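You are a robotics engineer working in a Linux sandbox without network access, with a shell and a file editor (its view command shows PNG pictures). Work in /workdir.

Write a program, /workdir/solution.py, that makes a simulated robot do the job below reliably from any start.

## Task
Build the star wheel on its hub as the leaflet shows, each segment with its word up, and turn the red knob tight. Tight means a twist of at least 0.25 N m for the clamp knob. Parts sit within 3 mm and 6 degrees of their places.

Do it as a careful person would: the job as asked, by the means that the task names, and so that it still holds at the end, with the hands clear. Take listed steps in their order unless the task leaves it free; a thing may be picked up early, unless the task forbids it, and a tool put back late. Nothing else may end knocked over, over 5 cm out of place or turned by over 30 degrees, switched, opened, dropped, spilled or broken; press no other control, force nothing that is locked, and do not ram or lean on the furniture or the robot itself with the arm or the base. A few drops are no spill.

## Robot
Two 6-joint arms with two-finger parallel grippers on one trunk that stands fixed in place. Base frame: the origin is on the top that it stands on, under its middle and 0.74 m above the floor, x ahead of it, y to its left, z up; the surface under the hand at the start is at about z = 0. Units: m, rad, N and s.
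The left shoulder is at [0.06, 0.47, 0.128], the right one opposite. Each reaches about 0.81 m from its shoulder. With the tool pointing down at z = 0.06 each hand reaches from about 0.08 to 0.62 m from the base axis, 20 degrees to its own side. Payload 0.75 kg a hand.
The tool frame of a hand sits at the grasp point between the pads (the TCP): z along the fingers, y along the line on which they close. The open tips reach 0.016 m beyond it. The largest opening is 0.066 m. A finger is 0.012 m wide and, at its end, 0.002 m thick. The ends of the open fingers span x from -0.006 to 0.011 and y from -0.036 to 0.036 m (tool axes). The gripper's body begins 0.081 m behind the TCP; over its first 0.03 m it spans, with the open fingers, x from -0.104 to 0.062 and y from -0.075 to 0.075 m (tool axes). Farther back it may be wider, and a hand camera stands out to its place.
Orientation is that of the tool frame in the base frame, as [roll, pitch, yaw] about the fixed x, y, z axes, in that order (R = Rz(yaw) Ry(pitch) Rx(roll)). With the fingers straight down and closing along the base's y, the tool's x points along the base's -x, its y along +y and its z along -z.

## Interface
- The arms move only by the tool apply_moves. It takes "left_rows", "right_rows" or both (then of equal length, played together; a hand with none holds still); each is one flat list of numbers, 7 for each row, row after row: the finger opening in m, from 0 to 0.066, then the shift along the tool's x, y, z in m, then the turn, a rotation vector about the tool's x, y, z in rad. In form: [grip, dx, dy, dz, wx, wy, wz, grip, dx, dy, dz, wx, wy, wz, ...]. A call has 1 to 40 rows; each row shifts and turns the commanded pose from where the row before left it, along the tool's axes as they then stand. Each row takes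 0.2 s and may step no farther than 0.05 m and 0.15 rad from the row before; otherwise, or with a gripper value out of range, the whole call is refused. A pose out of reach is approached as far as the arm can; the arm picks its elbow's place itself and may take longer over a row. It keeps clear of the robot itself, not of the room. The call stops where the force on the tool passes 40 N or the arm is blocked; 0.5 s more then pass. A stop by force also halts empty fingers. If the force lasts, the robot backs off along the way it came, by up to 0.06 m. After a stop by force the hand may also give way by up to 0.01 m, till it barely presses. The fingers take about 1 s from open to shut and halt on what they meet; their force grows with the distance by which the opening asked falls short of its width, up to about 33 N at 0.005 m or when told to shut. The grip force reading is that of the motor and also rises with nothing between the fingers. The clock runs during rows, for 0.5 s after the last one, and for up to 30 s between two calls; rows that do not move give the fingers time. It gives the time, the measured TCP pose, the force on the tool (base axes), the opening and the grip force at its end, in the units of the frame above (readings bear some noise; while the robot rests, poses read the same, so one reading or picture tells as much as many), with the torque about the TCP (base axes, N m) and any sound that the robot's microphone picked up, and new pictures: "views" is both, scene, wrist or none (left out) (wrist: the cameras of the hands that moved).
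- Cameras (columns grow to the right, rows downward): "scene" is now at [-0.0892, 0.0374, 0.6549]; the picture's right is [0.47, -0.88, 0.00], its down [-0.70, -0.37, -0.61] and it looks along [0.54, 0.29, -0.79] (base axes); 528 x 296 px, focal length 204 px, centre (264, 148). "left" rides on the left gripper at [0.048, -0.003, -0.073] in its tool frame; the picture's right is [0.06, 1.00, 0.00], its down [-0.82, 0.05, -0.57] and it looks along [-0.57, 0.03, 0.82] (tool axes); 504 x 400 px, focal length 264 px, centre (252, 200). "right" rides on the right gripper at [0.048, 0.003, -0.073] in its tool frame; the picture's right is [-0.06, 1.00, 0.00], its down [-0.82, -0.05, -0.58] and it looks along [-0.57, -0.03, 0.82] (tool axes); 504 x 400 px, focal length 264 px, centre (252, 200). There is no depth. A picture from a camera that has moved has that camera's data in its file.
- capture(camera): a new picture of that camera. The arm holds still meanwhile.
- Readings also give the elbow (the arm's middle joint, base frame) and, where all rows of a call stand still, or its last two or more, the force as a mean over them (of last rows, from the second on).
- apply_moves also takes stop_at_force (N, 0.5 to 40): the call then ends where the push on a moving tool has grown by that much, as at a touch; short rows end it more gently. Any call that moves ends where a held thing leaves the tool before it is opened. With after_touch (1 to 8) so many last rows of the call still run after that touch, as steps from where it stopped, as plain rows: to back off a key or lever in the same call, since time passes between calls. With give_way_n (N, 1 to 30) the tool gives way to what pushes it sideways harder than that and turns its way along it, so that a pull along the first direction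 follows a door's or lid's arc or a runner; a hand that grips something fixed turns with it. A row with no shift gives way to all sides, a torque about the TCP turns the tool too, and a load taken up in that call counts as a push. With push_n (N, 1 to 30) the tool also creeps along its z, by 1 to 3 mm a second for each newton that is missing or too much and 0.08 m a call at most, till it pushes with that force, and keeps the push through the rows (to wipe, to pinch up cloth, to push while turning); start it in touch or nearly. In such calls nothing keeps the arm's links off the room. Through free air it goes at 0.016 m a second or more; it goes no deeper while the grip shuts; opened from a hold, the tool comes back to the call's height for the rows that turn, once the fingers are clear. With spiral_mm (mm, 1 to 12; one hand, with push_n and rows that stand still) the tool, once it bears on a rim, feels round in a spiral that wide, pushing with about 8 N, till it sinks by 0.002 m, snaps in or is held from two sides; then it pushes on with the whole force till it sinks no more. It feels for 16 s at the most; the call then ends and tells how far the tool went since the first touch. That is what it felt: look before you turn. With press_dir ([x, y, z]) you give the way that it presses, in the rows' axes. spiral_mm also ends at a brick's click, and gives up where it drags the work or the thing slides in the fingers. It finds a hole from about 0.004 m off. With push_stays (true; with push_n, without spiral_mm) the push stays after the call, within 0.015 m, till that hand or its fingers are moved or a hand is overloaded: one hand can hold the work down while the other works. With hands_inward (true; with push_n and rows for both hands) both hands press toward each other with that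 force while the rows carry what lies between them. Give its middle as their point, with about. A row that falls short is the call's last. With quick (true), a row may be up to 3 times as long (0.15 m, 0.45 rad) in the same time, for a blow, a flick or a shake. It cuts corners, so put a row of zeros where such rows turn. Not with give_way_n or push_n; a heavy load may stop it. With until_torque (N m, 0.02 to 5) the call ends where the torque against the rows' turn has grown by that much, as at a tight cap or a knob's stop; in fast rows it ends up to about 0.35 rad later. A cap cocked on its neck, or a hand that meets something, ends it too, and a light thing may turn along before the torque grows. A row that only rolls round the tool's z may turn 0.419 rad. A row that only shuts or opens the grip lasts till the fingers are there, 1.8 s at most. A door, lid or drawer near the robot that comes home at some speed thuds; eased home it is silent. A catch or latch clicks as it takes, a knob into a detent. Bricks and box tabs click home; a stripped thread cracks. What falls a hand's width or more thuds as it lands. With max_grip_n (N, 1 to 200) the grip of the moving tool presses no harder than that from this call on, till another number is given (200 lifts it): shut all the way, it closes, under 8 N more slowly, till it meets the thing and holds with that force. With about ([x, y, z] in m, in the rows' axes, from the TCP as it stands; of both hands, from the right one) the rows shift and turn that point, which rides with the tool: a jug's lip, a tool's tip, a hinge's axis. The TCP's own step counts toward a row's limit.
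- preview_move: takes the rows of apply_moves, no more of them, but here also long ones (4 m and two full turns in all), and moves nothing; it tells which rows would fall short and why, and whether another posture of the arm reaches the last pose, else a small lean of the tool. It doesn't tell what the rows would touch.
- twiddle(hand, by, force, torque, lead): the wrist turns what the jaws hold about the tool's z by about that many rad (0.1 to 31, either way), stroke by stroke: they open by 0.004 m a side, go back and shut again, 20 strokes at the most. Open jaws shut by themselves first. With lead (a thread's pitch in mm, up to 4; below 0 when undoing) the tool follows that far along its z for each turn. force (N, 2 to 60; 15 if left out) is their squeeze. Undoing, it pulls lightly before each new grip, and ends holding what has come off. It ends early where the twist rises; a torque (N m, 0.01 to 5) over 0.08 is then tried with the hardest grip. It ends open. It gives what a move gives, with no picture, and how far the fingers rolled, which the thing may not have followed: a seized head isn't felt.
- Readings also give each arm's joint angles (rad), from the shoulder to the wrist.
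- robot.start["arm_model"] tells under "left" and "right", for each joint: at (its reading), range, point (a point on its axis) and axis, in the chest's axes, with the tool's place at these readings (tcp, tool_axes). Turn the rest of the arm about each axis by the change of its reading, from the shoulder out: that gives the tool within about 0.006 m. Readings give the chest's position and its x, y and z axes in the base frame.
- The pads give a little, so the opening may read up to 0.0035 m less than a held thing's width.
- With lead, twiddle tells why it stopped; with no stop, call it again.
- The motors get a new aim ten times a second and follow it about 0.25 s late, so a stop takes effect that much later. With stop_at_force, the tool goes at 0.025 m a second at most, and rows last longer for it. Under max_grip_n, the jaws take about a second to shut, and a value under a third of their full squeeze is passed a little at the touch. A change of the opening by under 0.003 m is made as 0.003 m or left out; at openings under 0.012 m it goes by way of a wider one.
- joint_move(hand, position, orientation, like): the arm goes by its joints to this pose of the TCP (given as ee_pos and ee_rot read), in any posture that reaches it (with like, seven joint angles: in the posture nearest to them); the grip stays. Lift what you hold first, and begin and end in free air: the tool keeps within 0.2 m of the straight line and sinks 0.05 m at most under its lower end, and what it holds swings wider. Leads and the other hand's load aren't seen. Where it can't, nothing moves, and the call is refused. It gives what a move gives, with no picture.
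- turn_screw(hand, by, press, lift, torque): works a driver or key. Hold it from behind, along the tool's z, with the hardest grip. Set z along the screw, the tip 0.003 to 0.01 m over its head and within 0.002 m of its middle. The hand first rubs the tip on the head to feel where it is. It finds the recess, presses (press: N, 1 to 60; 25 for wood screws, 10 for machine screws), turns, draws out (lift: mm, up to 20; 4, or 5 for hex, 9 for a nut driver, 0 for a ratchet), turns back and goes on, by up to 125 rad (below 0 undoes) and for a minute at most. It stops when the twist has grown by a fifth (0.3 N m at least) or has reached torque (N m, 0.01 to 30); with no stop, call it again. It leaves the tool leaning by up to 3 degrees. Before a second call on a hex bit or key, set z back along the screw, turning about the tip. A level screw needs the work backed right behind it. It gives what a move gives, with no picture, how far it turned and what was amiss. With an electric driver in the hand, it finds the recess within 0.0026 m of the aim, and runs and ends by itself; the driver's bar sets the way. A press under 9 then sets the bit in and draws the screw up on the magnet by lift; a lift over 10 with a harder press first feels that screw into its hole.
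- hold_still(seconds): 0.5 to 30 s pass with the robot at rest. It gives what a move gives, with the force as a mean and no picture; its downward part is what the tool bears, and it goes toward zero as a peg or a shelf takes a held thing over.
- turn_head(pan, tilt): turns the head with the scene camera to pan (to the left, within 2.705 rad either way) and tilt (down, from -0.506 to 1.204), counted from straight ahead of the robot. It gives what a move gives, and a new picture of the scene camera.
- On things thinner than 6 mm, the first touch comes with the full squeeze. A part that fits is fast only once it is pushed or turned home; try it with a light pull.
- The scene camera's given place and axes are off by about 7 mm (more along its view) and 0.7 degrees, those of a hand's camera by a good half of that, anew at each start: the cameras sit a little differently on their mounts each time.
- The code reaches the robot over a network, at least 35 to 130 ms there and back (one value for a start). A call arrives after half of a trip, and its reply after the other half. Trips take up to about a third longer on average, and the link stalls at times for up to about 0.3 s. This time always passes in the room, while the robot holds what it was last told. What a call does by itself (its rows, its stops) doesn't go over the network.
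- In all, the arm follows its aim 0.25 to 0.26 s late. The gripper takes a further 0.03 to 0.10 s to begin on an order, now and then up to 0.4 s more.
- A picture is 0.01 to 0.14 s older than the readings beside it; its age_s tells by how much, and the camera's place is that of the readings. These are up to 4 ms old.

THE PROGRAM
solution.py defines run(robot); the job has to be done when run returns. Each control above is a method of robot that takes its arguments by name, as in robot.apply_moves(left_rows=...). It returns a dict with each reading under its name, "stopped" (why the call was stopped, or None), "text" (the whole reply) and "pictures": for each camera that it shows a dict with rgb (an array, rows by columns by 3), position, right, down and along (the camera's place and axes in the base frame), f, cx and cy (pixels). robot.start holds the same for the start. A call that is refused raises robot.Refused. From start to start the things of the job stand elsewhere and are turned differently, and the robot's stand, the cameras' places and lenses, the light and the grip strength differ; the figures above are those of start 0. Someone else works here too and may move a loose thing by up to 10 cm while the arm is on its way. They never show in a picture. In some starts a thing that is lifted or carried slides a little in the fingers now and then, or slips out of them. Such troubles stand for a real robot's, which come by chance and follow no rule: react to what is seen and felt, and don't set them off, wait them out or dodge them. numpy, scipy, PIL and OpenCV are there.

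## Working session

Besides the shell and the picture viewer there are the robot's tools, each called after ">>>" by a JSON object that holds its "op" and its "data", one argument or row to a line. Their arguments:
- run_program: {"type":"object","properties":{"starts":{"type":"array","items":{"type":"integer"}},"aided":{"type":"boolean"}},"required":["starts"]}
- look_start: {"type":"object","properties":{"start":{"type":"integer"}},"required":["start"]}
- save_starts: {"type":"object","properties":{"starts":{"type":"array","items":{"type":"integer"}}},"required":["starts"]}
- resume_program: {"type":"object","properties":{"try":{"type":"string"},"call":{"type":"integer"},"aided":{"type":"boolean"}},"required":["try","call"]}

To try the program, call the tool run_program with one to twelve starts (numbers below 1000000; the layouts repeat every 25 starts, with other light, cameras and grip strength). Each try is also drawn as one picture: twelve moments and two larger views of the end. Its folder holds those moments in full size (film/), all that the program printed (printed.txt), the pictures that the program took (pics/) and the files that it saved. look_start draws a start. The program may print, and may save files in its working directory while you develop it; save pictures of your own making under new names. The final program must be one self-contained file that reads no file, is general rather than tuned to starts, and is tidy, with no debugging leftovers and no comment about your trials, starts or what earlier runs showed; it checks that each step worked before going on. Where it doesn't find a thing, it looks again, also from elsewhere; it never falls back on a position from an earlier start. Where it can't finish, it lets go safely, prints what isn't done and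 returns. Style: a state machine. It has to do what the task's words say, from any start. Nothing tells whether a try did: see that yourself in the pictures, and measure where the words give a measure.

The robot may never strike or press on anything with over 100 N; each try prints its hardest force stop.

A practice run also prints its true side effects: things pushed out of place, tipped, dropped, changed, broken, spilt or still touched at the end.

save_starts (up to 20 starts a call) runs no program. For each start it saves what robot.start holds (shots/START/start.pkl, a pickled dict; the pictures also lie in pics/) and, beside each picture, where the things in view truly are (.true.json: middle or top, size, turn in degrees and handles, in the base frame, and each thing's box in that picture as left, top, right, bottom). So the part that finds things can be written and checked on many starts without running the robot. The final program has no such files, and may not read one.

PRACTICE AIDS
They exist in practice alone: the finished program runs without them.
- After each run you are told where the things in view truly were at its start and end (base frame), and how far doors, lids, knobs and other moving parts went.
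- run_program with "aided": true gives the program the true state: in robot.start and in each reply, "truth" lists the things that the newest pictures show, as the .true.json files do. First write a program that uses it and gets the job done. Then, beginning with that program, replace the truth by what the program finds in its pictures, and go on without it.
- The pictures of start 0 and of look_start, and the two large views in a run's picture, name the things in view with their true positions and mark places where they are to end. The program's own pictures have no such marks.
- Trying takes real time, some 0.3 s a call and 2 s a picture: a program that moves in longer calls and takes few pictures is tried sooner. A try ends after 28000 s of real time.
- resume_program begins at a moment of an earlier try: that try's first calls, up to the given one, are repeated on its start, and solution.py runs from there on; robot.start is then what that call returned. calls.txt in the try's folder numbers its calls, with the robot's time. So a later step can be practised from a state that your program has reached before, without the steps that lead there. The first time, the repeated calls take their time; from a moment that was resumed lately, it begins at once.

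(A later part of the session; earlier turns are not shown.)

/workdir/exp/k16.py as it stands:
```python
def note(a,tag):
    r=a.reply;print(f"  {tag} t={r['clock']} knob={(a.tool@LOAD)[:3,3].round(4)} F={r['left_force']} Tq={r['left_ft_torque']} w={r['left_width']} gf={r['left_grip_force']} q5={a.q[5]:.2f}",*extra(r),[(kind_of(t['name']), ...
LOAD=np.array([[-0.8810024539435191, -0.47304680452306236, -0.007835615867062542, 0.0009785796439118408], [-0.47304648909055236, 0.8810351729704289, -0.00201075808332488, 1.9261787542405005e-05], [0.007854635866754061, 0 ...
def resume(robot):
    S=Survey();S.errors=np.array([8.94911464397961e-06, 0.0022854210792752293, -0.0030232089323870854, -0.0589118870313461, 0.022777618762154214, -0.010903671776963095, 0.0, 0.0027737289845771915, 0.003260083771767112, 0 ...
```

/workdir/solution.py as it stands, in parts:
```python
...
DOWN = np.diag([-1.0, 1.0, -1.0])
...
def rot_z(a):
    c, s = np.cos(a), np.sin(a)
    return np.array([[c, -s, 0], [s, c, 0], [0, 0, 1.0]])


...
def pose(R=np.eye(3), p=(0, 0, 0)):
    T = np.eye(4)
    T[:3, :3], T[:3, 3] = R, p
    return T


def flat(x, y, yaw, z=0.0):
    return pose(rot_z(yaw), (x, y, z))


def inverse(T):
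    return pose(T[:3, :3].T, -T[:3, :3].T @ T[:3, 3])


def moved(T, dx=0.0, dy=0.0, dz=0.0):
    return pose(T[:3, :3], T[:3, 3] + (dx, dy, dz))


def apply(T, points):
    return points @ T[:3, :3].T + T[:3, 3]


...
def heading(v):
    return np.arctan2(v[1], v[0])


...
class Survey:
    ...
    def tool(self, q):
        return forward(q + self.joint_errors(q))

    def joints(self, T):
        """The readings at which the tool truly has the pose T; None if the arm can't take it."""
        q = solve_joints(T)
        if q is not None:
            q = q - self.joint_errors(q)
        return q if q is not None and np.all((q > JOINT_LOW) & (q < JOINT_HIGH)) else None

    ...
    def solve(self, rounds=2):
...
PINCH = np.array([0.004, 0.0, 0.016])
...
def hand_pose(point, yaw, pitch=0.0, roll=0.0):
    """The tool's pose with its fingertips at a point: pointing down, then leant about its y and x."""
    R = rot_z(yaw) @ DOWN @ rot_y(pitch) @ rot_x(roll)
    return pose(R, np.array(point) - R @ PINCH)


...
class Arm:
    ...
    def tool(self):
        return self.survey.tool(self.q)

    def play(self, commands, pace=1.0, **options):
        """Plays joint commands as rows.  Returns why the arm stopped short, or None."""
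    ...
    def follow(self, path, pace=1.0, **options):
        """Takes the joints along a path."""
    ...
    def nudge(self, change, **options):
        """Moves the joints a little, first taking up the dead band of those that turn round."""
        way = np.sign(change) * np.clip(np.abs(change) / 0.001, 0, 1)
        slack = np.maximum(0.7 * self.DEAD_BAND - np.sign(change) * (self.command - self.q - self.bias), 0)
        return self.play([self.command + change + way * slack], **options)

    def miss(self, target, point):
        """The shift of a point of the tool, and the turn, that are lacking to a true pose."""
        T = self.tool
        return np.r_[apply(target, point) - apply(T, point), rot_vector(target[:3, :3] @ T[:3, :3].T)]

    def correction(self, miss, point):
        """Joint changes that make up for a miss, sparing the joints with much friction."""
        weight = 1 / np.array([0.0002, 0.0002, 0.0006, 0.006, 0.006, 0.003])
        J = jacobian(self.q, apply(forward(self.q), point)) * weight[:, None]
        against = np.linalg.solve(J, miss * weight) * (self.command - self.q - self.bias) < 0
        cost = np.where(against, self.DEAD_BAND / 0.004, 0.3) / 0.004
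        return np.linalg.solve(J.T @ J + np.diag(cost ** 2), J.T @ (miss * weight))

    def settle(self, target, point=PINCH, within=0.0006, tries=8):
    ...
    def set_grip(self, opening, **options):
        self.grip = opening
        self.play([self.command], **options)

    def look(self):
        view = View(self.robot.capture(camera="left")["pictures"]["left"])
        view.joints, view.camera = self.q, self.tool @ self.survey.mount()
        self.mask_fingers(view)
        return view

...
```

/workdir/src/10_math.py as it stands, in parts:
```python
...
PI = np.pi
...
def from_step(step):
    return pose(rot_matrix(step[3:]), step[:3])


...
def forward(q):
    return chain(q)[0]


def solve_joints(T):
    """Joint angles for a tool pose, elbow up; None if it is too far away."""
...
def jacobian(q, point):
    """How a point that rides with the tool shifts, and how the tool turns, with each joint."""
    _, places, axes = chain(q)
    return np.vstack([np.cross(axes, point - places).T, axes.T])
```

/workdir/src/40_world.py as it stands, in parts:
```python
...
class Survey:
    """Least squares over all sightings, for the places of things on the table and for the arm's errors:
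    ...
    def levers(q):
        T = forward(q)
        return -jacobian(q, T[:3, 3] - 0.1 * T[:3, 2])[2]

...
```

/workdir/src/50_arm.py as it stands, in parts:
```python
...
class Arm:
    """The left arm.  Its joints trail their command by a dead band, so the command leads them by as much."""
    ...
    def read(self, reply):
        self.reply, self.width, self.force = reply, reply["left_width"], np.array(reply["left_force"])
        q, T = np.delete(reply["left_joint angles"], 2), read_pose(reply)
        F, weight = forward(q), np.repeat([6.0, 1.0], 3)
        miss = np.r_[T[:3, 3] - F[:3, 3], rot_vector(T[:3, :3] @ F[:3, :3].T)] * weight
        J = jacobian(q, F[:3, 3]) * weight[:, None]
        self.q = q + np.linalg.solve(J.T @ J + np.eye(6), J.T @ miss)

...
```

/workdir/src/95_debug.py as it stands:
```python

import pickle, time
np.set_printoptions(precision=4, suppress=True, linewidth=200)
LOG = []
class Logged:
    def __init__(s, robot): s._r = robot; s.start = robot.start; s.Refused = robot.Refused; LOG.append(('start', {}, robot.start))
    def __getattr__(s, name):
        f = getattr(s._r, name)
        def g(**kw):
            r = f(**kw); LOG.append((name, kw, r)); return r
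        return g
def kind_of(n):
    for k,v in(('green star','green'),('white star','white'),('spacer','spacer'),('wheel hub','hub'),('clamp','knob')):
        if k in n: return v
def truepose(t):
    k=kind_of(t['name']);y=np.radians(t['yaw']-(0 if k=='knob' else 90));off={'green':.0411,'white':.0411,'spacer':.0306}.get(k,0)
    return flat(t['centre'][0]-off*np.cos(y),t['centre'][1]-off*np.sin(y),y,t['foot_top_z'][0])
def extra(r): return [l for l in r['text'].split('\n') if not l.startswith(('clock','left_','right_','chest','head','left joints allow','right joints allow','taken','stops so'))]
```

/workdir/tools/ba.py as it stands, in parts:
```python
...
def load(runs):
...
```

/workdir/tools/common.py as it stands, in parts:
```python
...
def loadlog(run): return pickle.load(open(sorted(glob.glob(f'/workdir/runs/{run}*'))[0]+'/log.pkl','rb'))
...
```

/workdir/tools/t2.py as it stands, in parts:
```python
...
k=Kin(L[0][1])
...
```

```bash
cd /workdir && grep -v '^0' runs/014*/printed.txt | sed 's/\[(.hub.*//;' | cut -c1-330; grep '^0' runs/014*/printed.txt
```

```text
  came t=505.1 knob=[0.3176 0.1829 0.0841] F=[2.0, 0.2, 1.0] Tq=[0.04, 0.01, -0.06] w=0.0541 gf=0.0 q5=2.08 
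  ready t=506.0 knob=[0.3182 0.1817 0.0845] F=[0.7, 1.0, -2.1] Tq=[0.02, 0.03, -0.03] w=0.0541 gf=0.0 q5=2.09 
  shut t=507.0 knob=[0.318  0.1813 0.0851] F=[1.6, -0.1, -0.1] Tq=[0.16, 0.32, -0.03] w=0.04 gf=33.2 q5=2.09 
  pushed t=508.4 knob=[0.3195 0.179  0.0845] F=[-1.6, 5.2, 12.5] Tq=[0.33, 0.65, -0.09] w=0.04 gf=33.1 q5=2.09 
  turned t=516.6 knob=[0.3244 0.178  0.0819] F=[-2.9, 4.7, 16.2] Tq=[0.12, 0.09, 0.06] w=0.0402 gf=33.3 q5=-2.08 
  came t=524.4 knob=[0.3169 0.1818 0.0775] F=[-0.5, 0.7, -0.9] Tq=[-0.04, -0.03, -0.05] w=0.0542 gf=0.1 q5=2.09 
  ready t=530.8 knob=[0.3182 0.1803 0.079 ] F=[-2.1, 0.7, -0.3] Tq=[0.09, 0.0, -0.02] w=0.0542 gf=0.0 q5=2.10 
  shut t=531.8 knob=[0.32   0.1806 0.0789] F=[-1.9, 1.9, 0.8] Tq=[-0.29, -0.43, 0.0] w=0.0398 gf=33.2 q5=2.10 
  pushed t=533.2 knob=[0.32   0.1804 0.0787] F=[-3.2, 5.0, 17.3] Tq=[0.33, 0.42, -0.07] w=0.0398 gf=32.7 q5=2.10 
  turned t=541.4 knob=[0.3203 0.1797 0.0771] F=[-5.0, 4.8, 12.0] Tq=[-0.05, 0.18, 0.08] w=0.0398 gf=32.7 q5=-3.05 left hand out of reach, approached as far as the arm can: row 38 (row 38: joint 6 at its end (1 is at the shoulder); short by 0.0 m and 0.07 rad) 
  came t=550.7 knob=[0.3182 0.1814 0.0724] F=[0.7, 0.0, -2.3] Tq=[-0.04, -0.04, -0.03] w=0.0539 gf=0.0 q5=2.16 
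  ready t=557.2 knob=[0.3187 0.1817 0.0836] F=[-1.8, 1.7, -1.3] Tq=[-0.02, 0.02, -0.01] w=0.0539 gf=0.0 q5=2.18 
  shut t=558.9 knob=[0.3197 0.1815 0.0836] F=[-0.3, 1.1, -0.6] Tq=[0.09, 0.03, 0.08] w=0.0398 gf=32.4 q5=2.18 
  pushed t=560.4 knob=[0.3201 0.1803 0.0835] F=[-1.7, 6.3, 15.8] Tq=[0.28, 0.61, -0.05] w=0.0398 gf=32.5 q5=2.18 
  turned t=568.6 knob=[0.3215 0.178  0.0805] F=[-2.9, 4.6, 12.3] Tq=[0.02, 0.13, 0.05] w=0.0398 gf=32.8 q5=-3.04 
  came t=577.9 knob=[0.3163 0.1829 0.0743] F=[-1.2, 1.1, -1.9] Tq=[-0.02, -0.03, -0.03] w=0.0539 gf=0.0 q5=2.17 
  ready t=583.7 knob=[0.3178 0.1823 0.0814] F=[0.1, 0.1, -1.4] Tq=[-0.02, 0.01, -0.02] w=0.0539 gf=0.1 q5=2.19 
  shut t=585.2 knob=[0.3186 0.1824 0.0816] F=[-0.2, 0.6, -2.7] Tq=[-0.19, -0.15, 0.06] w=0.0395 gf=32.9 q5=2.19 
  pushed t=586.6 knob=[0.3198 0.1805 0.0812] F=[-2.4, 5.2, 13.7] Tq=[0.21, 0.7, -0.05] w=0.0395 gf=33.1 q5=2.19 
  turned t=594.8 knob=[0.3194 0.176  0.0769] F=[-2.5, 4.2, 13.8] Tq=[-0.08, 0.16, 0.08] w=0.039 gf=31.6 q5=-3.03 
  came t=604.1 knob=[0.3176 0.182  0.0755] F=[-1.5, 1.2, -0.5] Tq=[-0.04, -0.01, -0.05] w=0.0541 gf=0.1 q5=2.18 
  ready t=608.4 knob=[0.3183 0.1823 0.0798] F=[2.0, -1.8, -0.1] Tq=[0.0, -0.03, -0.05] w=0.0541 gf=0.1 q5=2.19 
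  shut t=609.6 knob=[0.3195 0.1839 0.0798] F=[1.6, -2.2, -0.6] Tq=[-0.02, -0.23, 0.05] w=0.0394 gf=32.9 q5=2.19 
  pushed t=611.0 knob=[0.3197 0.1834 0.0793] F=[0.0, 3.0, 14.1] Tq=[0.18, 0.56, -0.05] w=0.0394 gf=33.3 q5=2.19 
  turned t=619.2 knob=[0.3148 0.1801 0.0765] F=[-4.4, 3.0, 11.0] Tq=[-0.22, 0.22, 0.04] w=0.039 gf=32.8 q5=-3.04 
  came t=628.6 knob=[0.3211 0.1857 0.0738] F=[-0.3, 1.5, -0.6] Tq=[-0.05, -0.02, -0.02] w=0.0541 gf=0.0 q5=2.19 
  ready t=631.0 knob=[0.3177 0.1822 0.0785] F=[-0.1, 0.0, -2.2] Tq=[-0.01, -0.06, -0.02] w=0.0541 gf=0.1 q5=2.19 
  shut t=632.5 knob=[0.3189 0.1824 0.0788] F=[0.6, -0.5, -2.3] Tq=[-0.22, -0.15, -0.02] w=0.0398 gf=32.4 q5=2.19 
  pushed t=633.9 knob=[0.3209 0.18   0.078 ] F=[-5.0, 5.9, 18.2] Tq=[0.34, 0.63, -0.15] w=0.04 gf=33.0 q5=2.19 
  turned t=642.1 knob=[0.3219 0.1733 0.0699] F=[-8.2, 9.7, 26.5] Tq=[0.18, 0.04, 0.06] w=0.039 gf=29.6 q5=-3.04 
  came t=651.4 knob=[0.3177 0.1826 0.0623] F=[-0.3, 0.3, 0.6] Tq=[-0.05, 0.01, -0.01] w=0.0541 gf=0.1 q5=2.19 
  ready t=658.1 knob=[0.3115 0.1855 0.0695] F=[3.8, -3.1, -8.7] Tq=[0.09, 0.17, 0.01] w=0.0541 gf=0.2 q5=2.20 
  shut t=659.1 knob=[0.3107 0.1856 0.0711] F=[2.2, -3.1, -2.7] Tq=[0.15, 0.22, 0.0] w=0.0384 gf=32.5 q5=2.20 
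  pushed t=660.5 knob=[0.3183 0.1823 0.065 ] F=[4.4, 0.6, 8.0] Tq=[0.11, 0.61, 0.02] w=0.0376 gf=32.7 q5=2.19 
  turned t=668.8 knob=[0.3158 0.1758 0.0603] F=[-5.3, 8.3, 31.2] Tq=[0.13, 0.45, 0.1] w=0.0366 gf=33.0 q5=-3.03 
  came t=678.3 knob=[0.3146 0.1769 0.0619] F=[-1.2, -0.9, 8.1] Tq=[-0.22, -0.27, -0.1] w=0.0539 gf=0.7 q5=2.16 
  ready t=684.9 knob=[0.317  0.1856 0.0632] F=[0.3, 1.0, 0.7] Tq=[-0.06, -0.01, -0.02] w=0.0538 gf=0.0 q5=2.17 
  shut t=686.6 knob=[0.3191 0.1872 0.0624] F=[1.1, -1.0, 3.5] Tq=[-0.01, -0.17, -0.07] w=0.0378 gf=32.8 q5=2.17 
  pushed t=688.1 knob=[0.3192 0.1864 0.0617] F=[-5.3, 6.5, 26.9] Tq=[0.04, 0.45, -0.1] w=0.0378 gf=32.6 q5=2.17 
  turned t=696.3 knob=[0.3181 0.1816 0.0601] F=[-3.4, 4.8, 24.4] Tq=[-0.52, 1.06, 0.04] w=0.0376 gf=32.2 q5=-3.04 
  came t=705.7 knob=[0.313  0.1803 0.0611] F=[1.3, -3.8, 0.7] Tq=[-0.02, -0.02, -0.14] w=0.0538 gf=0.7 q5=2.17 
  ready t=712.2 knob=[0.3149 0.1892 0.0687] F=[-0.2, -0.6, 0.5] Tq=[-0.02, -0.06, -0.01] w=0.0536 gf=0.1 q5=2.18 
  shut t=713.4 knob=[0.315  0.1891 0.0684] F=[2.1, -1.2, 6.0] Tq=[0.09, 0.04, -0.05] w=0.0323 gf=33.2 q5=2.18 
  pushed t=714.8 knob=[0.3139 0.1797 0.0644] F=[-4.0, -4.7, 21.7] Tq=[0.6, -0.5, -0.02] w=0.0222 gf=19.3 q5=2.18 
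  turned t=715.4 knob=[0.3102 0.1822 0.055 ] F=[-1.2, 0.5, -2.5] Tq=[0.0, -0.06, -0.01] w=0.0 gf=24.4 q5=2.18 stopped in row 1 (left hand): the held thing left the tool; the commanded pose is now the measured one 
  came t=718.0 knob=[0.3178 0.1811 0.0785] F=[-0.7, -0.6, -2.7] Tq=[-0.04, -0.07, 0.02] w=0.0534 gf=0.1 q5=2.17 
  ready t=724.4 knob=[0.3174 0.1827 0.0753] F=[-1.1, 1.5, 0.3] Tq=[0.0, -0.05, 0.0] w=0.0534 gf=0.0 q5=2.16 
  shut t=725.8 knob=[0.3183 0.1835 0.0754] F=[-0.3, 0.9, 0.0] Tq=[-0.08, -0.02, -0.02] w=0.0 gf=18.7 q5=2.17 
  pushed t=727.2 knob=[0.3197 0.1765 0.0578] F=[-1.1, -2.7, 3.7] Tq=[0.11, -0.03, 0.02] w=0.0 gf=19.3 q5=2.16 
  turned t=736.6 knob=[0.3131 0.1642 0.0518] F=[-6.9, 1.1, 27.9] Tq=[0.13, 0.22, 0.02] w=0.0 gf=18.7 q5=-3.06 
0.0840028858557607 [('hub', [0.321, 0.171, 0.046], -75.0, 0), ('knob', [0.321, 0.171, 0.102], 42.0, 0)]
0.08277360772675631 [('hub', [0.319, 0.172, 0.046], -75.0, 0), ('knob', [0.319, 0.172, 0.101], 109.0, 0)]
0.08152783755582085 [('hub', [0.32, 0.17, 0.046], -77.0, 0), ('knob', [0.32, 0.17, 0.1], 170.0, 0)]
0.08027990143605553 [('hub', [0.319, 0.167, 0.046], -81.0, 0), ('knob', [0.319, 0.167, 0.098], -121.0, 0)]
0.07903207684058192 [('hub', [0.317, 0.169, 0.046], -88.0, 0), ('knob', [0.317, 0.169, 0.097], -32.0, 0)]
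0.07778420106992258 [('hub', [0.321, 0.165, 0.046], -89.0, 0), ('knob', [0.321, 0.165, 0.096], 61.0, 0)]
0.07653670614734662 [('hub', [0.32, 0.164, 0.046], -88.0, 0), ('knob', [0.32, 0.164, 0.096], 59.0, 0)]
0.07529218522741438 [('hub', [0.323, 0.168, 0.046], -97.0, 0), ('knob', [0.323, 0.168, 0.096], 42.0, 0)]
0.0752914382815027 [('hub', [0.32, 0.209, 0.046], -88.0, 0), ('knob', [0.32, 0.209, 0.097], -34.0, 0)]
0.07404518578152695 [('hub', [0.331, 0.203, 0.046], -77.0, 0), ('knob', [0.331, 0.203, 0.097], 19.0, 0)]
```

```bash
cd /workdir && cat > tools/t16.py <<'EOF'
from common import *
for run in('011_start16','011_start2','013'):
    L=loadlog(run);r0=L[0][2];a=Arm.__new__(Arm);a.read(r0);C=forward(a.q);X=[];Y=[];Q=[]
    for n,kw,r in L[1:]:
        if n!='apply_moves': continue
        for row in np.reshape(kw['left_rows'],(-1,7)): C=C@from_step(row[1:])
        a.read(r)
        if r['stopped'] or 'out of reach' in r['text']:
            break
        c=solve_joints(C);d=(c-a.q+PI)%(2*PI)-PI
        J=jacobian(a.q,forward(a.q)[:3,3]);X.append(d);Y.append(-J.T@np.r_[r['left_force'],r['left_ft_torque']]);Q.append(Survey.levers(a.q))
    X,Y,Q=map(np.array,(X,Y,Q));print(run,len(X))
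    for j in range(6):
        A=np.column_stack([X[:,j],np.ones(len(X)),Q[:,j]]);k=np.linalg.lstsq(A,Y[:,j],rcond=None)[0]
        print(j,k.round(3),(A@k-Y[:,j]).std().round(3),Y[:,j].std().round(3),np.percentile(X[:,j],[2,25,75,98]).round(4))
EOF
python3 tools/t16.py
```

```text
011_start16 324
0 [24.018 -0.074  0.   ] 0.224 0.244 [-0.0046 -0.0009  0.0054  0.0105]
1 [31.664 -0.506  1.804] 0.569 0.639 [-0.0302 -0.0128  0.0016  0.0102]
2 [48.977  1.467 -5.058] 0.588 0.723 [-0.0168 -0.0044  0.0061  0.0136]
3 [ 6.801 -0.09  -1.993] 0.118 0.121 [0.001  0.0088 0.0134 0.0182]
4 [ 3.741  0.045 -2.092] 0.423 0.423 [-0.0158 -0.0095 -0.0034  0.0023]
5 [ 3.698  0.004 -0.   ] 0.034 0.04 [-0.0115 -0.0048  0.0026  0.01  ]
011_start2 174
0 [19.475  0.029  0.   ] 0.221 0.25 [-0.0135 -0.008   0.002   0.0081]
1 [23.01   0.259 -0.362] 0.409 0.46 [-0.0236 -0.0092  0.0043  0.0101]
2 [55.562  0.664 -2.228] 0.463 0.612 [-0.0159 -0.0025  0.0059  0.0123]
3 [ 5.072 -0.055  0.581] 0.141 0.144 [-0.0081  0.0055  0.0111  0.0207]
4 [ 7.416  0.039 -1.816] 0.335 0.337 [-0.0118 -0.0054  0.0002  0.0063]
5 [3.401 0.01  0.   ] 0.031 0.038 [-0.0149 -0.0096  0.0021  0.0083]
013 15
0 [22.572 -0.027  0.   ] 0.195 0.21 [-0.0024  0.0014  0.0064  0.0082]
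1 [  59.86  -108.972  278.979] 0.888 1.008 [0.0037 0.0086 0.0222 0.0268]
2 [ 68.384  17.329 -57.979] 0.521 0.654 [-0.0168 -0.0111 -0.0011  0.0013]
3 [ 20.788   0.792 140.801] 0.121 0.137 [-0.0032 -0.0013  0.0005  0.0037]
4 [ 58.284  -0.531 172.978] 0.3 0.414 [-0.0099 -0.0019  0.0046  0.0071]
5 [ 5.389 -0.022 -0.   ] 0.02 0.036 [-0.0078 -0.      0.0069  0.0117]
```

```bash
cd /workdir && cat > exp/e10.py <<'EOF'
def run(robot):
    robot=Logged(robot);S=Survey();a=Arm(robot,S);rng=np.random.default_rng(1);out=[]
    a.grip=0.
    for p,yaw in(((.36,.12),-1),((.26,.29),.5)):
        a.follow([S.joints(hand_pose((*p,.2),yaw))]);a.follow([S.joints(hand_pose((*p,z),yaw)) for z in(.15,.1,.05,.03)])
        for i in range(30):
            T=moved(a.tool,dz=-.003);a.nudge(a.correction(a.miss(T,PINCH),PINCH))
            if a.force[2]>6: break
        c0=a.command.copy();q0=a.q.copy();J=jacobian(q0,forward(q0)[:3,3]);K=np.array([60,100,100,20,20,8.])
        for i in range(40):
            F=np.r_[rng.uniform(-5,5,2),-rng.uniform(6,20),0,0,0]
            a.play([c0+J.T@F/K]*3);out.append((a.command.copy(),a.q.copy(),a.reply['left_force'],a.reply['left_ft_torque'],a.reply.get('left_mean force'),p[0]))
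            if i<5: print(F[:3],a.force,a.reply['left_ft_torque'],a.command-a.q,extra(a.reply))
        a.follow([S.joints(hand_pose((*p,z),yaw)) for z in(.05,.1,.2)])
    pickle.dump(out,open('k.pkl','wb'))
EOF
cat src/[1-7]*.py src/95_debug.py exp/e10.py > solution.py
```

```text
(no output)
```

>>> {"op": "run_program", "data": {
  "starts": [0,25]
}}

```text
start 0: the program ran to its end; ended at 127 s after 107 calls; force stops 41, the hardest at 58 N; side effects: none; picture: runs/015_start0/film.png
truly, at the start (base frame, m): star wheel hub middle [0.367, 0.235, 0.046], turned -53.0 degrees; green star segment middle [0.2, 0.386, 0.007], turned -172.0 degrees; spacer block middle [0.27, 0.095, 0.014], turned 113.0 degrees; white star segment middle [0.241, -0.02, 0.006], turned 11.0 degrees; green star segment middle [0.329, 0.411, 0.007], turned -95.0 degrees; spacer block middle [0.491, 0.273, 0.014], turned 17.0 degrees; white star segment middle [0.379, -0.009, 0.006], turned 100.0 degrees; green star segment middle [0.449, 0.434, 0.007], turned 112.0 degrees; spacer block middle [0.234, 0.19, 0.014], turned -166.0 degrees; white star segment middle [0.503, 0.03, 0.006], turned -89.0 degrees; clamp knob middle [0.498, 0.147, 0.018], turned 88.0 degrees; solenoid coil middle [0.396, -0.268, 0.015], turned -90.0 degrees; valve island leaflet middle [0.666, -0.452, 0.133], turned -90.0 degrees; blue valve middle [0.292, -0.268, 0.013], turned -90.0 degrees; fittings block middle [0.432, -0.698, 0.01], turned -90.0 degrees; pressure gauge middle [0.46, -0.733, 0.039], turned -90.0 degrees
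truly, at the end (base frame, m): star wheel hub middle [0.367, 0.235, 0.046], turned -53.0 degrees; green star segment middle [0.2, 0.386, 0.007], turned -172.0 degrees; spacer block middle [0.27, 0.095, 0.014], turned 113.0 degrees; white star segment middle [0.241, -0.02, 0.006], turned 11.0 degrees; green star segment middle [0.329, 0.411, 0.007], turned -95.0 degrees; spacer block middle [0.491, 0.273, 0.014], turned 17.0 degrees; white star segment middle [0.379, -0.009, 0.006], turned 100.0 degrees; green star segment middle [0.449, 0.434, 0.007], turned 112.0 degrees; spacer block middle [0.234, 0.19, 0.014], turned -166.0 degrees; white star segment middle [0.503, 0.03, 0.006], turned -89.0 degrees; clamp knob middle [0.498, 0.147, 0.018], turned 88.0 degrees; solenoid coil middle [0.396, -0.268, 0.015], turned -90.0 degrees; valve island leaflet middle [0.666, -0.452, 0.133], turned -90.0 degrees; blue valve middle [0.292, -0.268, 0.013], turned -90.0 degrees; fittings block middle [0.432, -0.698, 0.01], turned -90.0 degrees; pressure gauge middle [0.46, -0.733, 0.039], turned -90.0 degrees
[ 0.1182  4.5046 -8.0182] [ 0.7 -9.3 20.9] [-0.35, -0.13, 0.02] [-0.0263  0.0466  0.0326 -0.0104  0.0209 -0.0022] []
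[  4.4865  -1.8817 -11.9266] [-0.5  0.1  0. ] [0.05, -0.04, -0.05] [0. 0. 0. 0. 0. 0.] ['stopped in row 3 (left hand): the force on the tool passed its limit at 48 N (the readings are from after the stop); the commanded pose is now the measured one']
[  3.277   -0.908  -13.6943] [ 0.6 -0.7  3.5] [0.03, 0.07, -0.07] [0. 0. 0. 0. 0. 0.] ['stopped in row 4 (left hand): the force on the tool passed its limit at 41 N (the readings are from after the stop); the commanded pose is now the measured one']
[ -4.7244   2.5351 -13.534 ] [11.9 -8.2 26.7] [-0.33, -0.44, -0.05] [0.0209 0.072  0.0575 0.0231 0.0363 0.0016] []
[ -1.7027   2.8843 -10.2447] [ 7.6 -8.9 27.9] [-0.07, -0.04, 0.02] [0.0014 0.0548 0.0429 0.0009 0.0188 0.0016] []
[  0.8652   3.3968 -16.1706] [0.  2.3 6.3] [-0.04, 0.13, -0.06] [0. 0. 0. 0. 0. 0.] ['stopped in row 3 (left hand): the force on the tool passed its limit at 45 N (the readings are from after the stop); the commanded pose is now the measured one']
[ -1.3499  -0.516  -11.1478] [-0.3  2.  32.5] [-0.1, 0.09, -0.13] [0.0066 0.042  0.0291 0.003  0.0005 0.0041] []
[-3.9027 -2.9676 -9.9733] [ 6.   5.9 33.9] [0.07, 0.05, -0.23] [0.0233 0.0391 0.0277 0.0275 0.0034 0.0044] []
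[ -1.8587  -1.8695 -14.0738] [-2.7  1.2  5.9] [-0.08, 0.09, -0.07] [0. 0. 0. 0. 0. 0.] ['stopped in row 3 (left hand): the force on the tool passed its limit at 46 N (the readings are from after the stop); the commanded pose is now the measured one']
[  4.7169   2.7466 -17.0759] [-0.4  2.2  5.6] [-0.08, 0.09, -0.03] [0. 0. 0. 0. 0. 0.] ['stopped in row 3 (left hand): the force on the tool passed its limit at 58 N (the readings are from after the stop); the commanded pose is now the measured one']

start 25: the program ran to its end; ended at 128 s after 107 calls; force stops 42, the hardest at 52 N; side effects: none; picture: runs/015_start25/film.png
truly, at the start (base frame, m): star wheel hub middle [0.367, 0.235, 0.046], turned -53.0 degrees; green star segment middle [0.2, 0.386, 0.007], turned -172.0 degrees; spacer block middle [0.27, 0.095, 0.014], turned 113.0 degrees; white star segment middle [0.241, -0.02, 0.006], turned 11.0 degrees; green star segment middle [0.329, 0.411, 0.007], turned -95.0 degrees; spacer block middle [0.491, 0.273, 0.014], turned 17.0 degrees; white star segment middle [0.379, -0.009, 0.006], turned 100.0 degrees; green star segment middle [0.449, 0.434, 0.007], turned 112.0 degrees; spacer block middle [0.234, 0.19, 0.014], turned -166.0 degrees; white star segment middle [0.503, 0.03, 0.006], turned -89.0 degrees; clamp knob middle [0.498, 0.147, 0.018], turned 88.0 degrees; solenoid coil middle [0.396, -0.268, 0.015], turned -90.0 degrees; valve island leaflet middle [0.666, -0.452, 0.133], turned -90.0 degrees; blue valve middle [0.292, -0.268, 0.013], turned -90.0 degrees; fittings block middle [0.432, -0.698, 0.01], turned -90.0 degrees; pressure gauge middle [0.46, -0.733, 0.039], turned -90.0 degrees
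truly, at the end (base frame, m): star wheel hub middle [0.367, 0.235, 0.046], turned -53.0 degrees; green star segment middle [0.2, 0.386, 0.007], turned -172.0 degrees; spacer block middle [0.27, 0.095, 0.014], turned 113.0 degrees; white star segment middle [0.241, -0.02, 0.006], turned 11.0 degrees; green star segment middle [0.329, 0.411, 0.007], turned -95.0 degrees; spacer block middle [0.491, 0.273, 0.014], turned 17.0 degrees; white star segment middle [0.379, -0.009, 0.006], turned 100.0 degrees; green star segment middle [0.449, 0.434, 0.007], turned 112.0 degrees; spacer block middle [0.234, 0.19, 0.014], turned -166.0 degrees; white star segment middle [0.503, 0.03, 0.006], turned -89.0 degrees; clamp knob middle [0.498, 0.147, 0.018], turned 88.0 degrees; solenoid coil middle [0.396, -0.268, 0.015], turned -90.0 degrees; valve island leaflet middle [0.666, -0.452, 0.133], turned -90.0 degrees; blue valve middle [0.292, -0.268, 0.013], turned -90.0 degrees; fittings block middle [0.432, -0.698, 0.01], turned -90.0 degrees; pressure gauge middle [0.46, -0.733, 0.039], turned -90.0 degrees
[ 0.1182  4.5046 -8.0182] [  2.7 -13.4  24.2] [-0.22, 0.04, 0.0] [-0.0286  0.0458  0.0427 -0.0097  0.0217 -0.0032] []
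[  4.4865  -1.8817 -11.9266] [-0.1 -0.4  0.3] [0.01, -0.01, 0.01] [0. 0. 0. 0. 0. 0.] ['stopped in row 3 (left hand): the force on the tool passed its limit at 47 N (the readings are from after the stop); the commanded pose is now the measured one']
[  3.277   -0.908  -13.6943] [-0.5 -0.4  4.4] [-0.01, -0.04, -0.01] [0. 0. 0. 0. 0. 0.] ['stopped in row 4 (left hand): the force on the tool passed its limit at 42 N (the readings are from after the stop); the commanded pose is now the measured one']
[ -4.7244   2.5351 -13.534 ] [ 15.1 -11.   29.7] [-0.17, -0.33, -0.06] [ 0.0189  0.0758  0.0589  0.0219  0.0466 -0.0028] []
[ -1.7027   2.8843 -10.2447] [ 5.9 -6.9 27.7] [-0.23, -0.22, 0.01] [-0.0008  0.0585  0.0444 -0.0007  0.0297 -0.0028] []
[  0.8652   3.3968 -16.1706] [0.  1.7 4.4] [0.0, 0.0, 0.03] [0. 0. 0. 0. 0. 0.] ['stopped in row 3 (left hand): the force on the tool passed its limit at 40 N (the readings are from after the stop); the commanded pose is now the measured one']
[ -1.3499  -0.516  -11.1478] [ 3.6  1.9 29.4] [-0.17, 0.11, -0.07] [ 0.0099  0.0457  0.0279  0.009   0.0121 -0.0041] []
[-3.9027 -2.9676 -9.9733] [ 9.3  5.  27.2] [-0.04, -0.06, -0.08] [ 0.0259  0.0423  0.0274  0.0344  0.0141 -0.0042] []
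[ -1.8587  -1.8695 -14.0738] [ 4.   4.5 38.2] [-0.04, 0.03, 0.0] [ 0.0178  0.0514  0.0339  0.0154  0.0042 -0.0006] []
[  4.7169   2.7466 -17.0759] [-0.7  1.3  5.6] [-0.03, 0.0, 0.01] [0. 0. 0. 0. 0. 0.] ['stopped in row 2 (left hand): the force on the tool passed its limit at 46 N (the readings are from after the stop); the commanded pose is now the measured one']
```

```bash
cd /workdir && cat > tools/t17.py <<'EOF'
from common import *
for f in sorted(glob.glob('runs/015*/k.pkl')):
    D=pickle.load(open(f,'rb'));X=np.array([c-q for c,q,*_ in D]);g=np.array([d[-1] for d in D])
    Y=np.array([-jacobian(q,forward(q)[:3,3]).T@np.r_[F,t] for c,q,F,t,*_ in D])
    for j in range(6):
        A=np.column_stack([X[:,j],g==g[0],g!=g[0]]);k=np.linalg.lstsq(A,Y[:,j],rcond=None)[0]
        print(j,k.round(3),(A@k-Y[:,j]).std().round(3),Y[:,j].std().round(3),np.percentile(X[:,j],[2,25,75,98]).round(4))
EOF
python3 tools/t17.py
```

```text
0 [90.151 -0.149  0.045] 0.267 1.366 [-0.0362  0.      0.0001  0.0351]
1 [192.899   1.838   0.912] 0.86 5.342 [0.     0.     0.0513 0.0747]
2 [220.083   0.819   0.775] 0.774 4.161 [0.     0.     0.0318 0.0587]
3 [49.4   -0.072 -0.017] 0.149 0.68 [-0.0296 -0.0022  0.      0.0306]
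4 [83.946 -0.026 -0.19 ] 0.299 1.281 [-0.0325  0.      0.0072  0.0386]
5 [14.63   0.023  0.026] 0.06 0.067 [-0.0033 -0.001   0.      0.0047]
0 [93.204  0.055  0.047] 0.275 1.376 [-0.0324  0.      0.0051  0.034 ]
1 [199.57    1.621   0.75 ] 0.886 5.651 [0.     0.     0.0497 0.0727]
2 [235.539   0.542   0.58 ] 0.614 4.325 [0.     0.     0.0321 0.0571]
3 [49.453 -0.037  0.015] 0.162 0.672 [-0.0288  0.      0.0051  0.0351]
4 [82.341 -0.182 -0.193] 0.268 1.331 [-0.0338  0.      0.0122  0.0464]
5 [-0.926 -0.016  0.008] 0.055 0.056 [-0.0055 -0.0008  0.      0.0024]
```

```bash
cd /workdir && cat > exp/e9.py <<'EOF'
def tr():
    return [(kind_of(t['name']),t['centre'],t['yaw'],t['tilt']) for t in LOG[-1][2].get('truth',[]) if kind_of(t['name']) in('knob','hub')]
K=np.array([92,200,225,50,83,10.])
def run(robot):
    robot=Logged(robot)
    try:
        S,a=resume(robot);a.grip=0.;pt=LOAD[:3,3];yaw=heading((a.tool@LOAD)[:,0])
        target=lambda z:flat(*HUB[:2,3],yaw,z)@inverse(LOAD);height=lambda:apply(a.tool,pt)[2]
        for i in range(14):
            m=a.miss(target(height()-.0013),pt);a.nudge(a.correction(m,pt))
            if a.force[2]>4: break
        z=.085;axis=np.array([0,0,PINCH[2]]);stops=0
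        for k in range(10):
            a.set_grip(.052)
            n=int((2.8-a.q[5])/(PI/3));q=a.q.copy();q[5]+=n*PI/3
            T=pose(rot_z(heading(S.tool(q)[:,0])-PI)@DOWN,np.r_[HUB[:2,3],z+.0041+PINCH[2]+.003])
            a.follow([S.joints(moved(a.tool,dz=.004)),S.joints(moved(T,dz=.004))]);a.settle(T,axis,within=.0008);note(a,'ready')
            a.set_grip(0.);note(a,'shut')
            push=20;free=a.command.copy();q0=a.q.copy()
            P=jacobian(a.q,apply(forward(a.q),axis));down=np.linalg.solve(P,[0,0,-.003,0,0,0])
            a.play([a.q+a.bias+down+P.T@(0,0,-push,0,0,0)/K*t for t in(.5,1)]);note(a,'pushed')
            turn=min(5*PI/3,int((a.q[5]+2.95)/(PI/3))*PI/3);c=a.command.copy();c[5]-=turn;q5=a.q[5]
            stopped=a.play([c],until_torque=.4);note(a,'turned');print('lag',a.q[5]-a.command[5])
            if not stopped: a.play([a.q+a.bias])
            z=max(.076,z-.0015*(q5-a.q[5])/2/PI)
            a.look();print(z,tr())
            stops+=bool(stopped)
            if stops==2: break
    finally:
        pickle.dump(LOG,open('log.pkl','wb'))
EOF
cat src/[1-7]*.py src/95_debug.py exp/k16.py exp/e9.py > solution.py
```

```text
(no output)
```

>>> {"op": "resume_program", "data": {
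  "try": "011_start16",
  "call": 404,
  "aided": true
}}

```text
start 16: the program ran to its end; ended at 682 s after 94 calls; force stops 0; side effects: sw knob is still touched; picture: runs/016_start16/film.png
truly, at the start (base frame, m): star wheel hub middle [0.315, 0.173, 0.046], turned -72.0 degrees; green star segment middle [0.225, 0.426, 0.007], turned 129.0 degrees; spacer block middle [0.509, 0.195, 0.014], turned -112.0 degrees; white star segment middle [0.261, 0.009, 0.006], turned -140.0 degrees; green star segment middle [0.371, 0.396, 0.007], turned -103.0 degrees; spacer block middle [0.424, 0.284, 0.014], turned 13.0 degrees; white star segment middle [0.392, 0.015, 0.006], turned -93.0 degrees; green star segment middle [0.489, 0.401, 0.007], turned -115.0 degrees; spacer block middle [0.195, 0.299, 0.014], turned 5.0 degrees; white star segment middle [0.507, 0.071, 0.006], turned -87.0 degrees; clamp knob middle [0.174, 0.148, 0.018], turned 6.0 degrees; solenoid coil middle [0.396, -0.268, 0.015], turned -90.0 degrees; valve island leaflet middle [0.666, -0.452, 0.133], turned -90.0 degrees; blue valve middle [0.292, -0.268, 0.013], turned -90.0 degrees; fittings block middle [0.432, -0.698, 0.01], turned -90.0 degrees; pressure gauge middle [0.46, -0.733, 0.039], turned -90.0 degrees
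truly, at the end (base frame, m): star wheel hub middle [0.316, 0.174, 0.046], turned -71.0 degrees; green star segment middle [0.277, 0.161, 0.029], turned -71.0 degrees; white star segment middle [0.323, 0.214, 0.07], turned 169.0 degrees; white star segment middle [0.277, 0.161, 0.07], turned -70.0 degrees; white star segment middle [0.347, 0.147, 0.07], turned 50.0 degrees; clamp knob middle [0.316, 0.174, 0.094], turned -97.0 degrees; solenoid coil middle [0.396, -0.268, 0.015], turned -90.0 degrees; valve island leaflet middle [0.666, -0.452, 0.133], turned -90.0 degrees; blue valve middle [0.292, -0.268, 0.013], turned -90.0 degrees; fittings block middle [0.432, -0.698, 0.01], turned -90.0 degrees; pressure gauge middle [0.46, -0.733, 0.039], turned -90.0 degrees; solenoid coil middle [0.396, -0.208, 0.015], turned -90.0 degrees; green valve middle [0.292, -0.148, 0.013], turned -90.0 degrees; red valve middle [0.292, -0.208, 0.013], turned -90.0 degrees; star wheel leaflet middle [0.669, 0.206, 0.133], turned -90.0 degrees; solenoid coil middle [0.396, -0.148, 0.015], turned -90.0 degrees
2.0, 0), ('knob', [0.317, 0.174, 0.096], 59.0, 0)]
  pushed t=641.9 knob=[0.318  0.1818 0.0602] F=[-1.6, 0.5, 33.1] Tq=[0.16, 0.45, -0.03] w=0.0366 gf=33.4 q5=2.15 [('hub', [0.317, 0.174, 0.046], -72.0, 0), ('knob', [0.317, 0.174, 0.096], 59.0, 0)]
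  turned t=648.6 knob=[0.318  0.1815 0.0591] F=[-4.8, 3.7, 24.8] Tq=[-0.75, -0.54, 0.07] w=0.0366 gf=33.3 q5=-2.03 [('hub', [0.317, 0.174, 0.046], -72.0, 0), ('knob', [0.317, 0.174, 0.095], 179.0, 0)]
lag 0.014090602911131178
0.07701553410240397 [('hub', [0.317, 0.174, 0.046], -72.0, 0), ('knob', [0.317, 0.174, 0.095], 179.0, 0)]
  ready t=658.1 knob=[0.3177 0.1818 0.0613] F=[0.6, 0.6, 1.1] Tq=[0.06, 0.01, 0.02] w=0.0515 gf=0.0 q5=2.16 [('hub', [0.317, 0.174, 0.046], -72.0, 0), ('knob', [0.317, 0.174, 0.095], -179.0, 0)]
  shut t=659.9 knob=[0.3177 0.182  0.0602] F=[-0.7, 0.7, 2.3] Tq=[-0.29, -0.41, 0.09] w=0.037 gf=32.9 q5=2.16 [('hub', [0.316, 0.174, 0.046], -72.0, 0), ('knob', [0.316, 0.174, 0.095], -179.0, 0)]
  pushed t=660.9 knob=[0.3178 0.1819 0.0598] F=[-1.2, 2.1, 30.7] Tq=[0.15, 0.25, 0.01] w=0.037 gf=32.9 q5=2.16 [('hub', [0.316, 0.174, 0.046], -72.0, 0), ('knob', [0.316, 0.174, 0.095], -179.0, 0)]
  turned t=667.5 knob=[0.3175 0.1812 0.0583] F=[-3.0, 0.8, 27.1] Tq=[-0.22, -0.05, 0.09] w=0.0368 gf=32.0 q5=-2.02 [('hub', [0.316, 0.174, 0.046], -72.0, 0), ('knob', [0.316, 0.174, 0.094], -59.0, 0)]
lag 0.01667817026811047
0.07601827371690718 [('hub', [0.316, 0.174, 0.046], -72.0, 0), ('knob', [0.316, 0.174, 0.094], -59.0, 0)]
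  ready t=677.8 knob=[0.3186 0.1823 0.059 ] F=[-0.1, -1.2, 0.7] Tq=[0.0, -0.04, 0.05] w=0.0517 gf=0.0 q5=2.16 [('hub', [0.316, 0.174, 0.046], -72.0, 0), ('knob', [0.316, 0.174, 0.094], -57.0, 0)]
  shut t=678.8 knob=[0.318  0.1829 0.0589] F=[-0.8, 0.0, 5.1] Tq=[0.01, -0.06, 0.02] w=0.0371 gf=32.5 q5=2.16 [('hub', [0.316, 0.174, 0.046], -72.0, 0), ('knob', [0.316, 0.174, 0.094], -57.0, 0)]
  pushed t=679.8 knob=[0.3179 0.1827 0.0589] F=[-1.3, 0.3, 29.3] Tq=[0.11, 0.3, -0.01] w=0.0371 gf=32.7 q5=2.16 [('hub', [0.316, 0.174, 0.046], -72.0, 0), ('knob', [0.316, 0.174, 0.094], -57.0, 0)]
  turned t=681.8 knob=[0.3187 0.1824 0.0588] F=[-0.5, 0.6, 1.2] Tq=[0.01, -0.04, -0.28] w=0.037 gf=32.6 q5=1.48 stopped in row 6 (left hand): the torque grew by the amount asked; the commanded pose is now the measured one [('hub', [0.316, 0.174, 0.046], -71.0, 0), ('knob', [0.316, 0.174, 0.094], -97.0, 0)]
lag 0.0
0.076 [('hub', [0.316, 0.174, 0.046], -71.0, 0), ('knob', [0.316, 0.174, 0.094], -97.0, 0)]
```

```bash
cd /workdir && grep -v '^0' runs/016*/printed.txt | sed 's/\[(.hub.*//;' | cut -c1-330; grep '^0' runs/016*/printed.txt
```

```text
  ready t=506.1 knob=[0.3179 0.1827 0.0688] F=[-0.3, 0.2, 1.6] Tq=[0.03, 0.05, 0.01] w=0.052 gf=0.0 q5=2.09 
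  shut t=507.7 knob=[0.3178 0.1826 0.0683] F=[-0.1, 1.2, 3.4] Tq=[-0.05, -0.06, 0.05] w=0.0381 gf=32.8 q5=2.09 
  pushed t=508.7 knob=[0.3177 0.1827 0.0682] F=[0.3, -0.2, 24.7] Tq=[0.24, 0.21, 0.01] w=0.0381 gf=33.1 q5=2.09 
  turned t=515.3 knob=[0.3182 0.1828 0.0668] F=[-2.2, 1.0, 22.5] Tq=[-0.27, -0.06, 0.12] w=0.0381 gf=33.3 q5=-2.08 
lag 0.016992966685725364
  ready t=525.7 knob=[0.3181 0.1817 0.067 ] F=[1.1, -0.9, 1.3] Tq=[0.08, 0.04, 0.02] w=0.052 gf=0.1 q5=2.11 
  shut t=526.9 knob=[0.3178 0.1817 0.0666] F=[1.0, -1.4, 2.5] Tq=[-0.06, -0.33, 0.06] w=0.0378 gf=32.8 q5=2.11 
  pushed t=527.9 knob=[0.3178 0.1817 0.0661] F=[-1.1, 1.5, 23.9] Tq=[0.03, -0.15, 0.0] w=0.0378 gf=33.5 q5=2.11 
  turned t=534.6 knob=[0.3198 0.1827 0.0653] F=[-2.9, 3.2, 24.8] Tq=[-0.75, -0.63, 0.04] w=0.0378 gf=32.9 q5=-2.07 
lag 0.014483889316729393
  ready t=544.9 knob=[0.3176 0.1824 0.0658] F=[-0.5, 1.1, 0.7] Tq=[-0.04, -0.03, 0.06] w=0.0518 gf=0.0 q5=2.12 
  shut t=546.1 knob=[0.3179 0.1828 0.0657] F=[-0.5, 0.0, 2.9] Tq=[-0.07, -0.17, 0.02] w=0.0379 gf=32.8 q5=2.12 
  pushed t=547.1 knob=[0.3179 0.1827 0.0653] F=[-0.8, -0.1, 24.9] Tq=[0.02, 0.19, -0.14] w=0.0379 gf=33.3 q5=2.12 
  turned t=553.8 knob=[0.3177 0.1822 0.0641] F=[-1.8, 0.5, 23.3] Tq=[-0.32, -0.06, 0.08] w=0.0378 gf=32.9 q5=-2.06 
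lag 0.01827678720443915
  ready t=564.1 knob=[0.3181 0.1823 0.0644] F=[0.2, 1.4, 1.9] Tq=[0.04, 0.06, 0.01] w=0.0517 gf=0.1 q5=2.13 
  shut t=565.3 knob=[0.317  0.1801 0.0647] F=[-0.6, 0.0, 3.3] Tq=[0.07, 0.2, -0.01] w=0.0373 gf=33.0 q5=2.13 
  pushed t=566.3 knob=[0.3169 0.1799 0.0643] F=[1.1, -0.4, 27.6] Tq=[0.25, 0.73, -0.08] w=0.0373 gf=32.9 q5=2.13 
  turned t=572.9 knob=[0.3207 0.1829 0.063 ] F=[-0.7, 1.5, 25.5] Tq=[0.35, 0.22, 0.02] w=0.0373 gf=32.9 q5=-2.05 
lag 0.017846522004005827
  ready t=582.9 knob=[0.3189 0.1819 0.0645] F=[1.1, 0.6, 1.5] Tq=[-0.02, 0.02, 0.04] w=0.0522 gf=0.0 q5=2.14 
  shut t=583.9 knob=[0.3181 0.1818 0.064 ] F=[-1.1, 1.5, 3.8] Tq=[-0.03, 0.03, -0.06] w=0.0374 gf=33.3 q5=2.14 
  pushed t=585.0 knob=[0.3182 0.1819 0.0635] F=[-1.8, 2.3, 31.9] Tq=[0.11, 0.15, -0.04] w=0.0374 gf=33.2 q5=2.14 
  turned t=591.6 knob=[0.3191 0.1823 0.0621] F=[-4.4, 5.1, 29.0] Tq=[-0.86, -0.52, -0.02] w=0.0371 gf=33.2 q5=-2.04 
lag 0.015432872533878594
  ready t=603.7 knob=[0.3182 0.1824 0.0626] F=[-2.2, 2.8, -0.1] Tq=[0.0, -0.06, -0.02] w=0.0522 gf=0.0 q5=2.14 
  shut t=604.7 knob=[0.3183 0.1815 0.0629] F=[-1.5, 1.5, -0.6] Tq=[-0.05, -0.12, 0.01] w=0.0366 gf=32.7 q5=2.14 
  pushed t=605.7 knob=[0.3183 0.1813 0.0624] F=[-1.8, 0.4, 27.6] Tq=[0.0, 0.2, -0.03] w=0.0366 gf=33.2 q5=2.14 
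  turned t=612.3 knob=[0.319  0.1816 0.0611] F=[-2.0, 0.3, 29.4] Tq=[-0.2, 0.12, 0.06] w=0.0366 gf=33.5 q5=-2.03 
lag 0.01818207241961467
  ready t=621.1 knob=[0.3183 0.1821 0.0637] F=[0.9, -1.5, -1.0] Tq=[-0.07, 0.0, -0.02] w=0.0517 gf=0.0 q5=2.15 
  shut t=622.5 knob=[0.3183 0.1834 0.0639] F=[-0.7, -0.1, -0.1] Tq=[-0.04, -0.11, -0.08] w=0.0373 gf=32.9 q5=2.16 
  pushed t=623.5 knob=[0.3182 0.1832 0.0634] F=[0.1, -0.3, 28.3] Tq=[0.02, 0.2, -0.01] w=0.0373 gf=32.9 q5=2.16 
  turned t=630.2 knob=[0.3167 0.1816 0.0617] F=[-1.6, -0.3, 28.2] Tq=[-0.07, -0.15, 0.03] w=0.0371 gf=33.2 q5=-2.03 
lag 0.008546151365548038
  ready t=639.7 knob=[0.3181 0.1822 0.061 ] F=[-0.2, -0.4, 2.1] Tq=[0.04, 0.01, -0.03] w=0.052 gf=0.0 q5=2.15 
  shut t=640.9 knob=[0.3181 0.1817 0.0605] F=[-1.0, 1.1, 7.3] Tq=[-0.14, -0.3, 0.0] w=0.0366 gf=33.0 q5=2.15 
  pushed t=641.9 knob=[0.318  0.1818 0.0602] F=[-1.6, 0.5, 33.1] Tq=[0.16, 0.45, -0.03] w=0.0366 gf=33.4 q5=2.15 
  turned t=648.6 knob=[0.318  0.1815 0.0591] F=[-4.8, 3.7, 24.8] Tq=[-0.75, -0.54, 0.07] w=0.0366 gf=33.3 q5=-2.03 
lag 0.014090602911131178
  ready t=658.1 knob=[0.3177 0.1818 0.0613] F=[0.6, 0.6, 1.1] Tq=[0.06, 0.01, 0.02] w=0.0515 gf=0.0 q5=2.16 
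  shut t=659.9 knob=[0.3177 0.182  0.0602] F=[-0.7, 0.7, 2.3] Tq=[-0.29, -0.41, 0.09] w=0.037 gf=32.9 q5=2.16 
  pushed t=660.9 knob=[0.3178 0.1819 0.0598] F=[-1.2, 2.1, 30.7] Tq=[0.15, 0.25, 0.01] w=0.037 gf=32.9 q5=2.16 
  turned t=667.5 knob=[0.3175 0.1812 0.0583] F=[-3.0, 0.8, 27.1] Tq=[-0.22, -0.05, 0.09] w=0.0368 gf=32.0 q5=-2.02 
lag 0.01667817026811047
  ready t=677.8 knob=[0.3186 0.1823 0.059 ] F=[-0.1, -1.2, 0.7] Tq=[0.0, -0.04, 0.05] w=0.0517 gf=0.0 q5=2.16 
  shut t=678.8 knob=[0.318  0.1829 0.0589] F=[-0.8, 0.0, 5.1] Tq=[0.01, -0.06, 0.02] w=0.0371 gf=32.5 q5=2.16 
  pushed t=679.8 knob=[0.3179 0.1827 0.0589] F=[-1.3, 0.3, 29.3] Tq=[0.11, 0.3, -0.01] w=0.0371 gf=32.7 q5=2.16 
  turned t=681.8 knob=[0.3187 0.1824 0.0588] F=[-0.5, 0.6, 1.2] Tq=[0.01, -0.04, -0.28] w=0.037 gf=32.6 q5=1.48 stopped in row 6 (left hand): the torque grew by the amount asked; the commanded pose is now the measured one 
lag 0.0
0.08400121177121687 [('hub', [0.317, 0.175, 0.046], -72.0, 0), ('knob', [0.317, 0.175, 0.102], 43.0, 0)]
0.08300376833102834 [('hub', [0.317, 0.175, 0.046], -72.0, 0), ('knob', [0.317, 0.174, 0.101], 163.0, 0)]
0.08200542502184295 [('hub', [0.316, 0.175, 0.046], -72.0, 0), ('knob', [0.316, 0.175, 0.1], -75.0, 0)]
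0.08100802679151624 [('hub', [0.316, 0.175, 0.046], -72.0, 0), ('knob', [0.316, 0.175, 0.099], 52.0, 0)]
0.08000993677312894 [('hub', [0.317, 0.174, 0.046], -72.0, 0), ('knob', [0.317, 0.174, 0.098], 174.0, 0)]
0.07901328831534275 [('hub', [0.317, 0.174, 0.046], -72.0, 0), ('knob', [0.317, 0.174, 0.097], -63.0, 0)]
0.0780135770051808 [('hub', [0.316, 0.174, 0.046], -72.0, 0), ('knob', [0.316, 0.174, 0.096], 59.0, 0)]
0.07701553410240397 [('hub', [0.317, 0.174, 0.046], -72.0, 0), ('knob', [0.317, 0.174, 0.095], 179.0, 0)]
0.07601827371690718 [('hub', [0.316, 0.174, 0.046], -72.0, 0), ('knob', [0.316, 0.174, 0.094], -59.0, 0)]
0.076 [('hub', [0.316, 0.174, 0.046], -71.0, 0), ('knob', [0.316, 0.174, 0.094], -97.0, 0)]
```

```bash
cd /workdir && tail -4 runs/016*/calls.txt; cat > exp/e11.py <<'EOF'
def tr():
    return [(kind_of(t['name']),t['centre'],t['yaw'],t['tilt']) for t in LOG[-1][2].get('truth',[]) if kind_of(t['name']) in('knob','hub')]
def run(robot):
    robot=Logged(robot);S,a=resume(robot);q0=a.q[5];c=0
    for k in range(34):
        d=.1 if k<4 else .04 if k<26 else -.04;c+=d
        a.read(robot.apply_moves(left_rows=[0.,0,0,0,0,0,d]+[0.]*21));r=a.reply
        print(f'{c:.3f} {q0-a.q[5]:.3f} lag {c-q0+a.q[5]:.3f}',r['left_ft_torque'],r['left_force'],r['left_width'],tr(),extra(r))
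EOF
cat src/[1-7]*.py src/95_debug.py exp/k16.py exp/e11.py > solution.py
```

```text
495 678.8 s apply_moves
496 679.8 s apply_moves
497 681.8 s apply_moves
498 681.9 s capture
```

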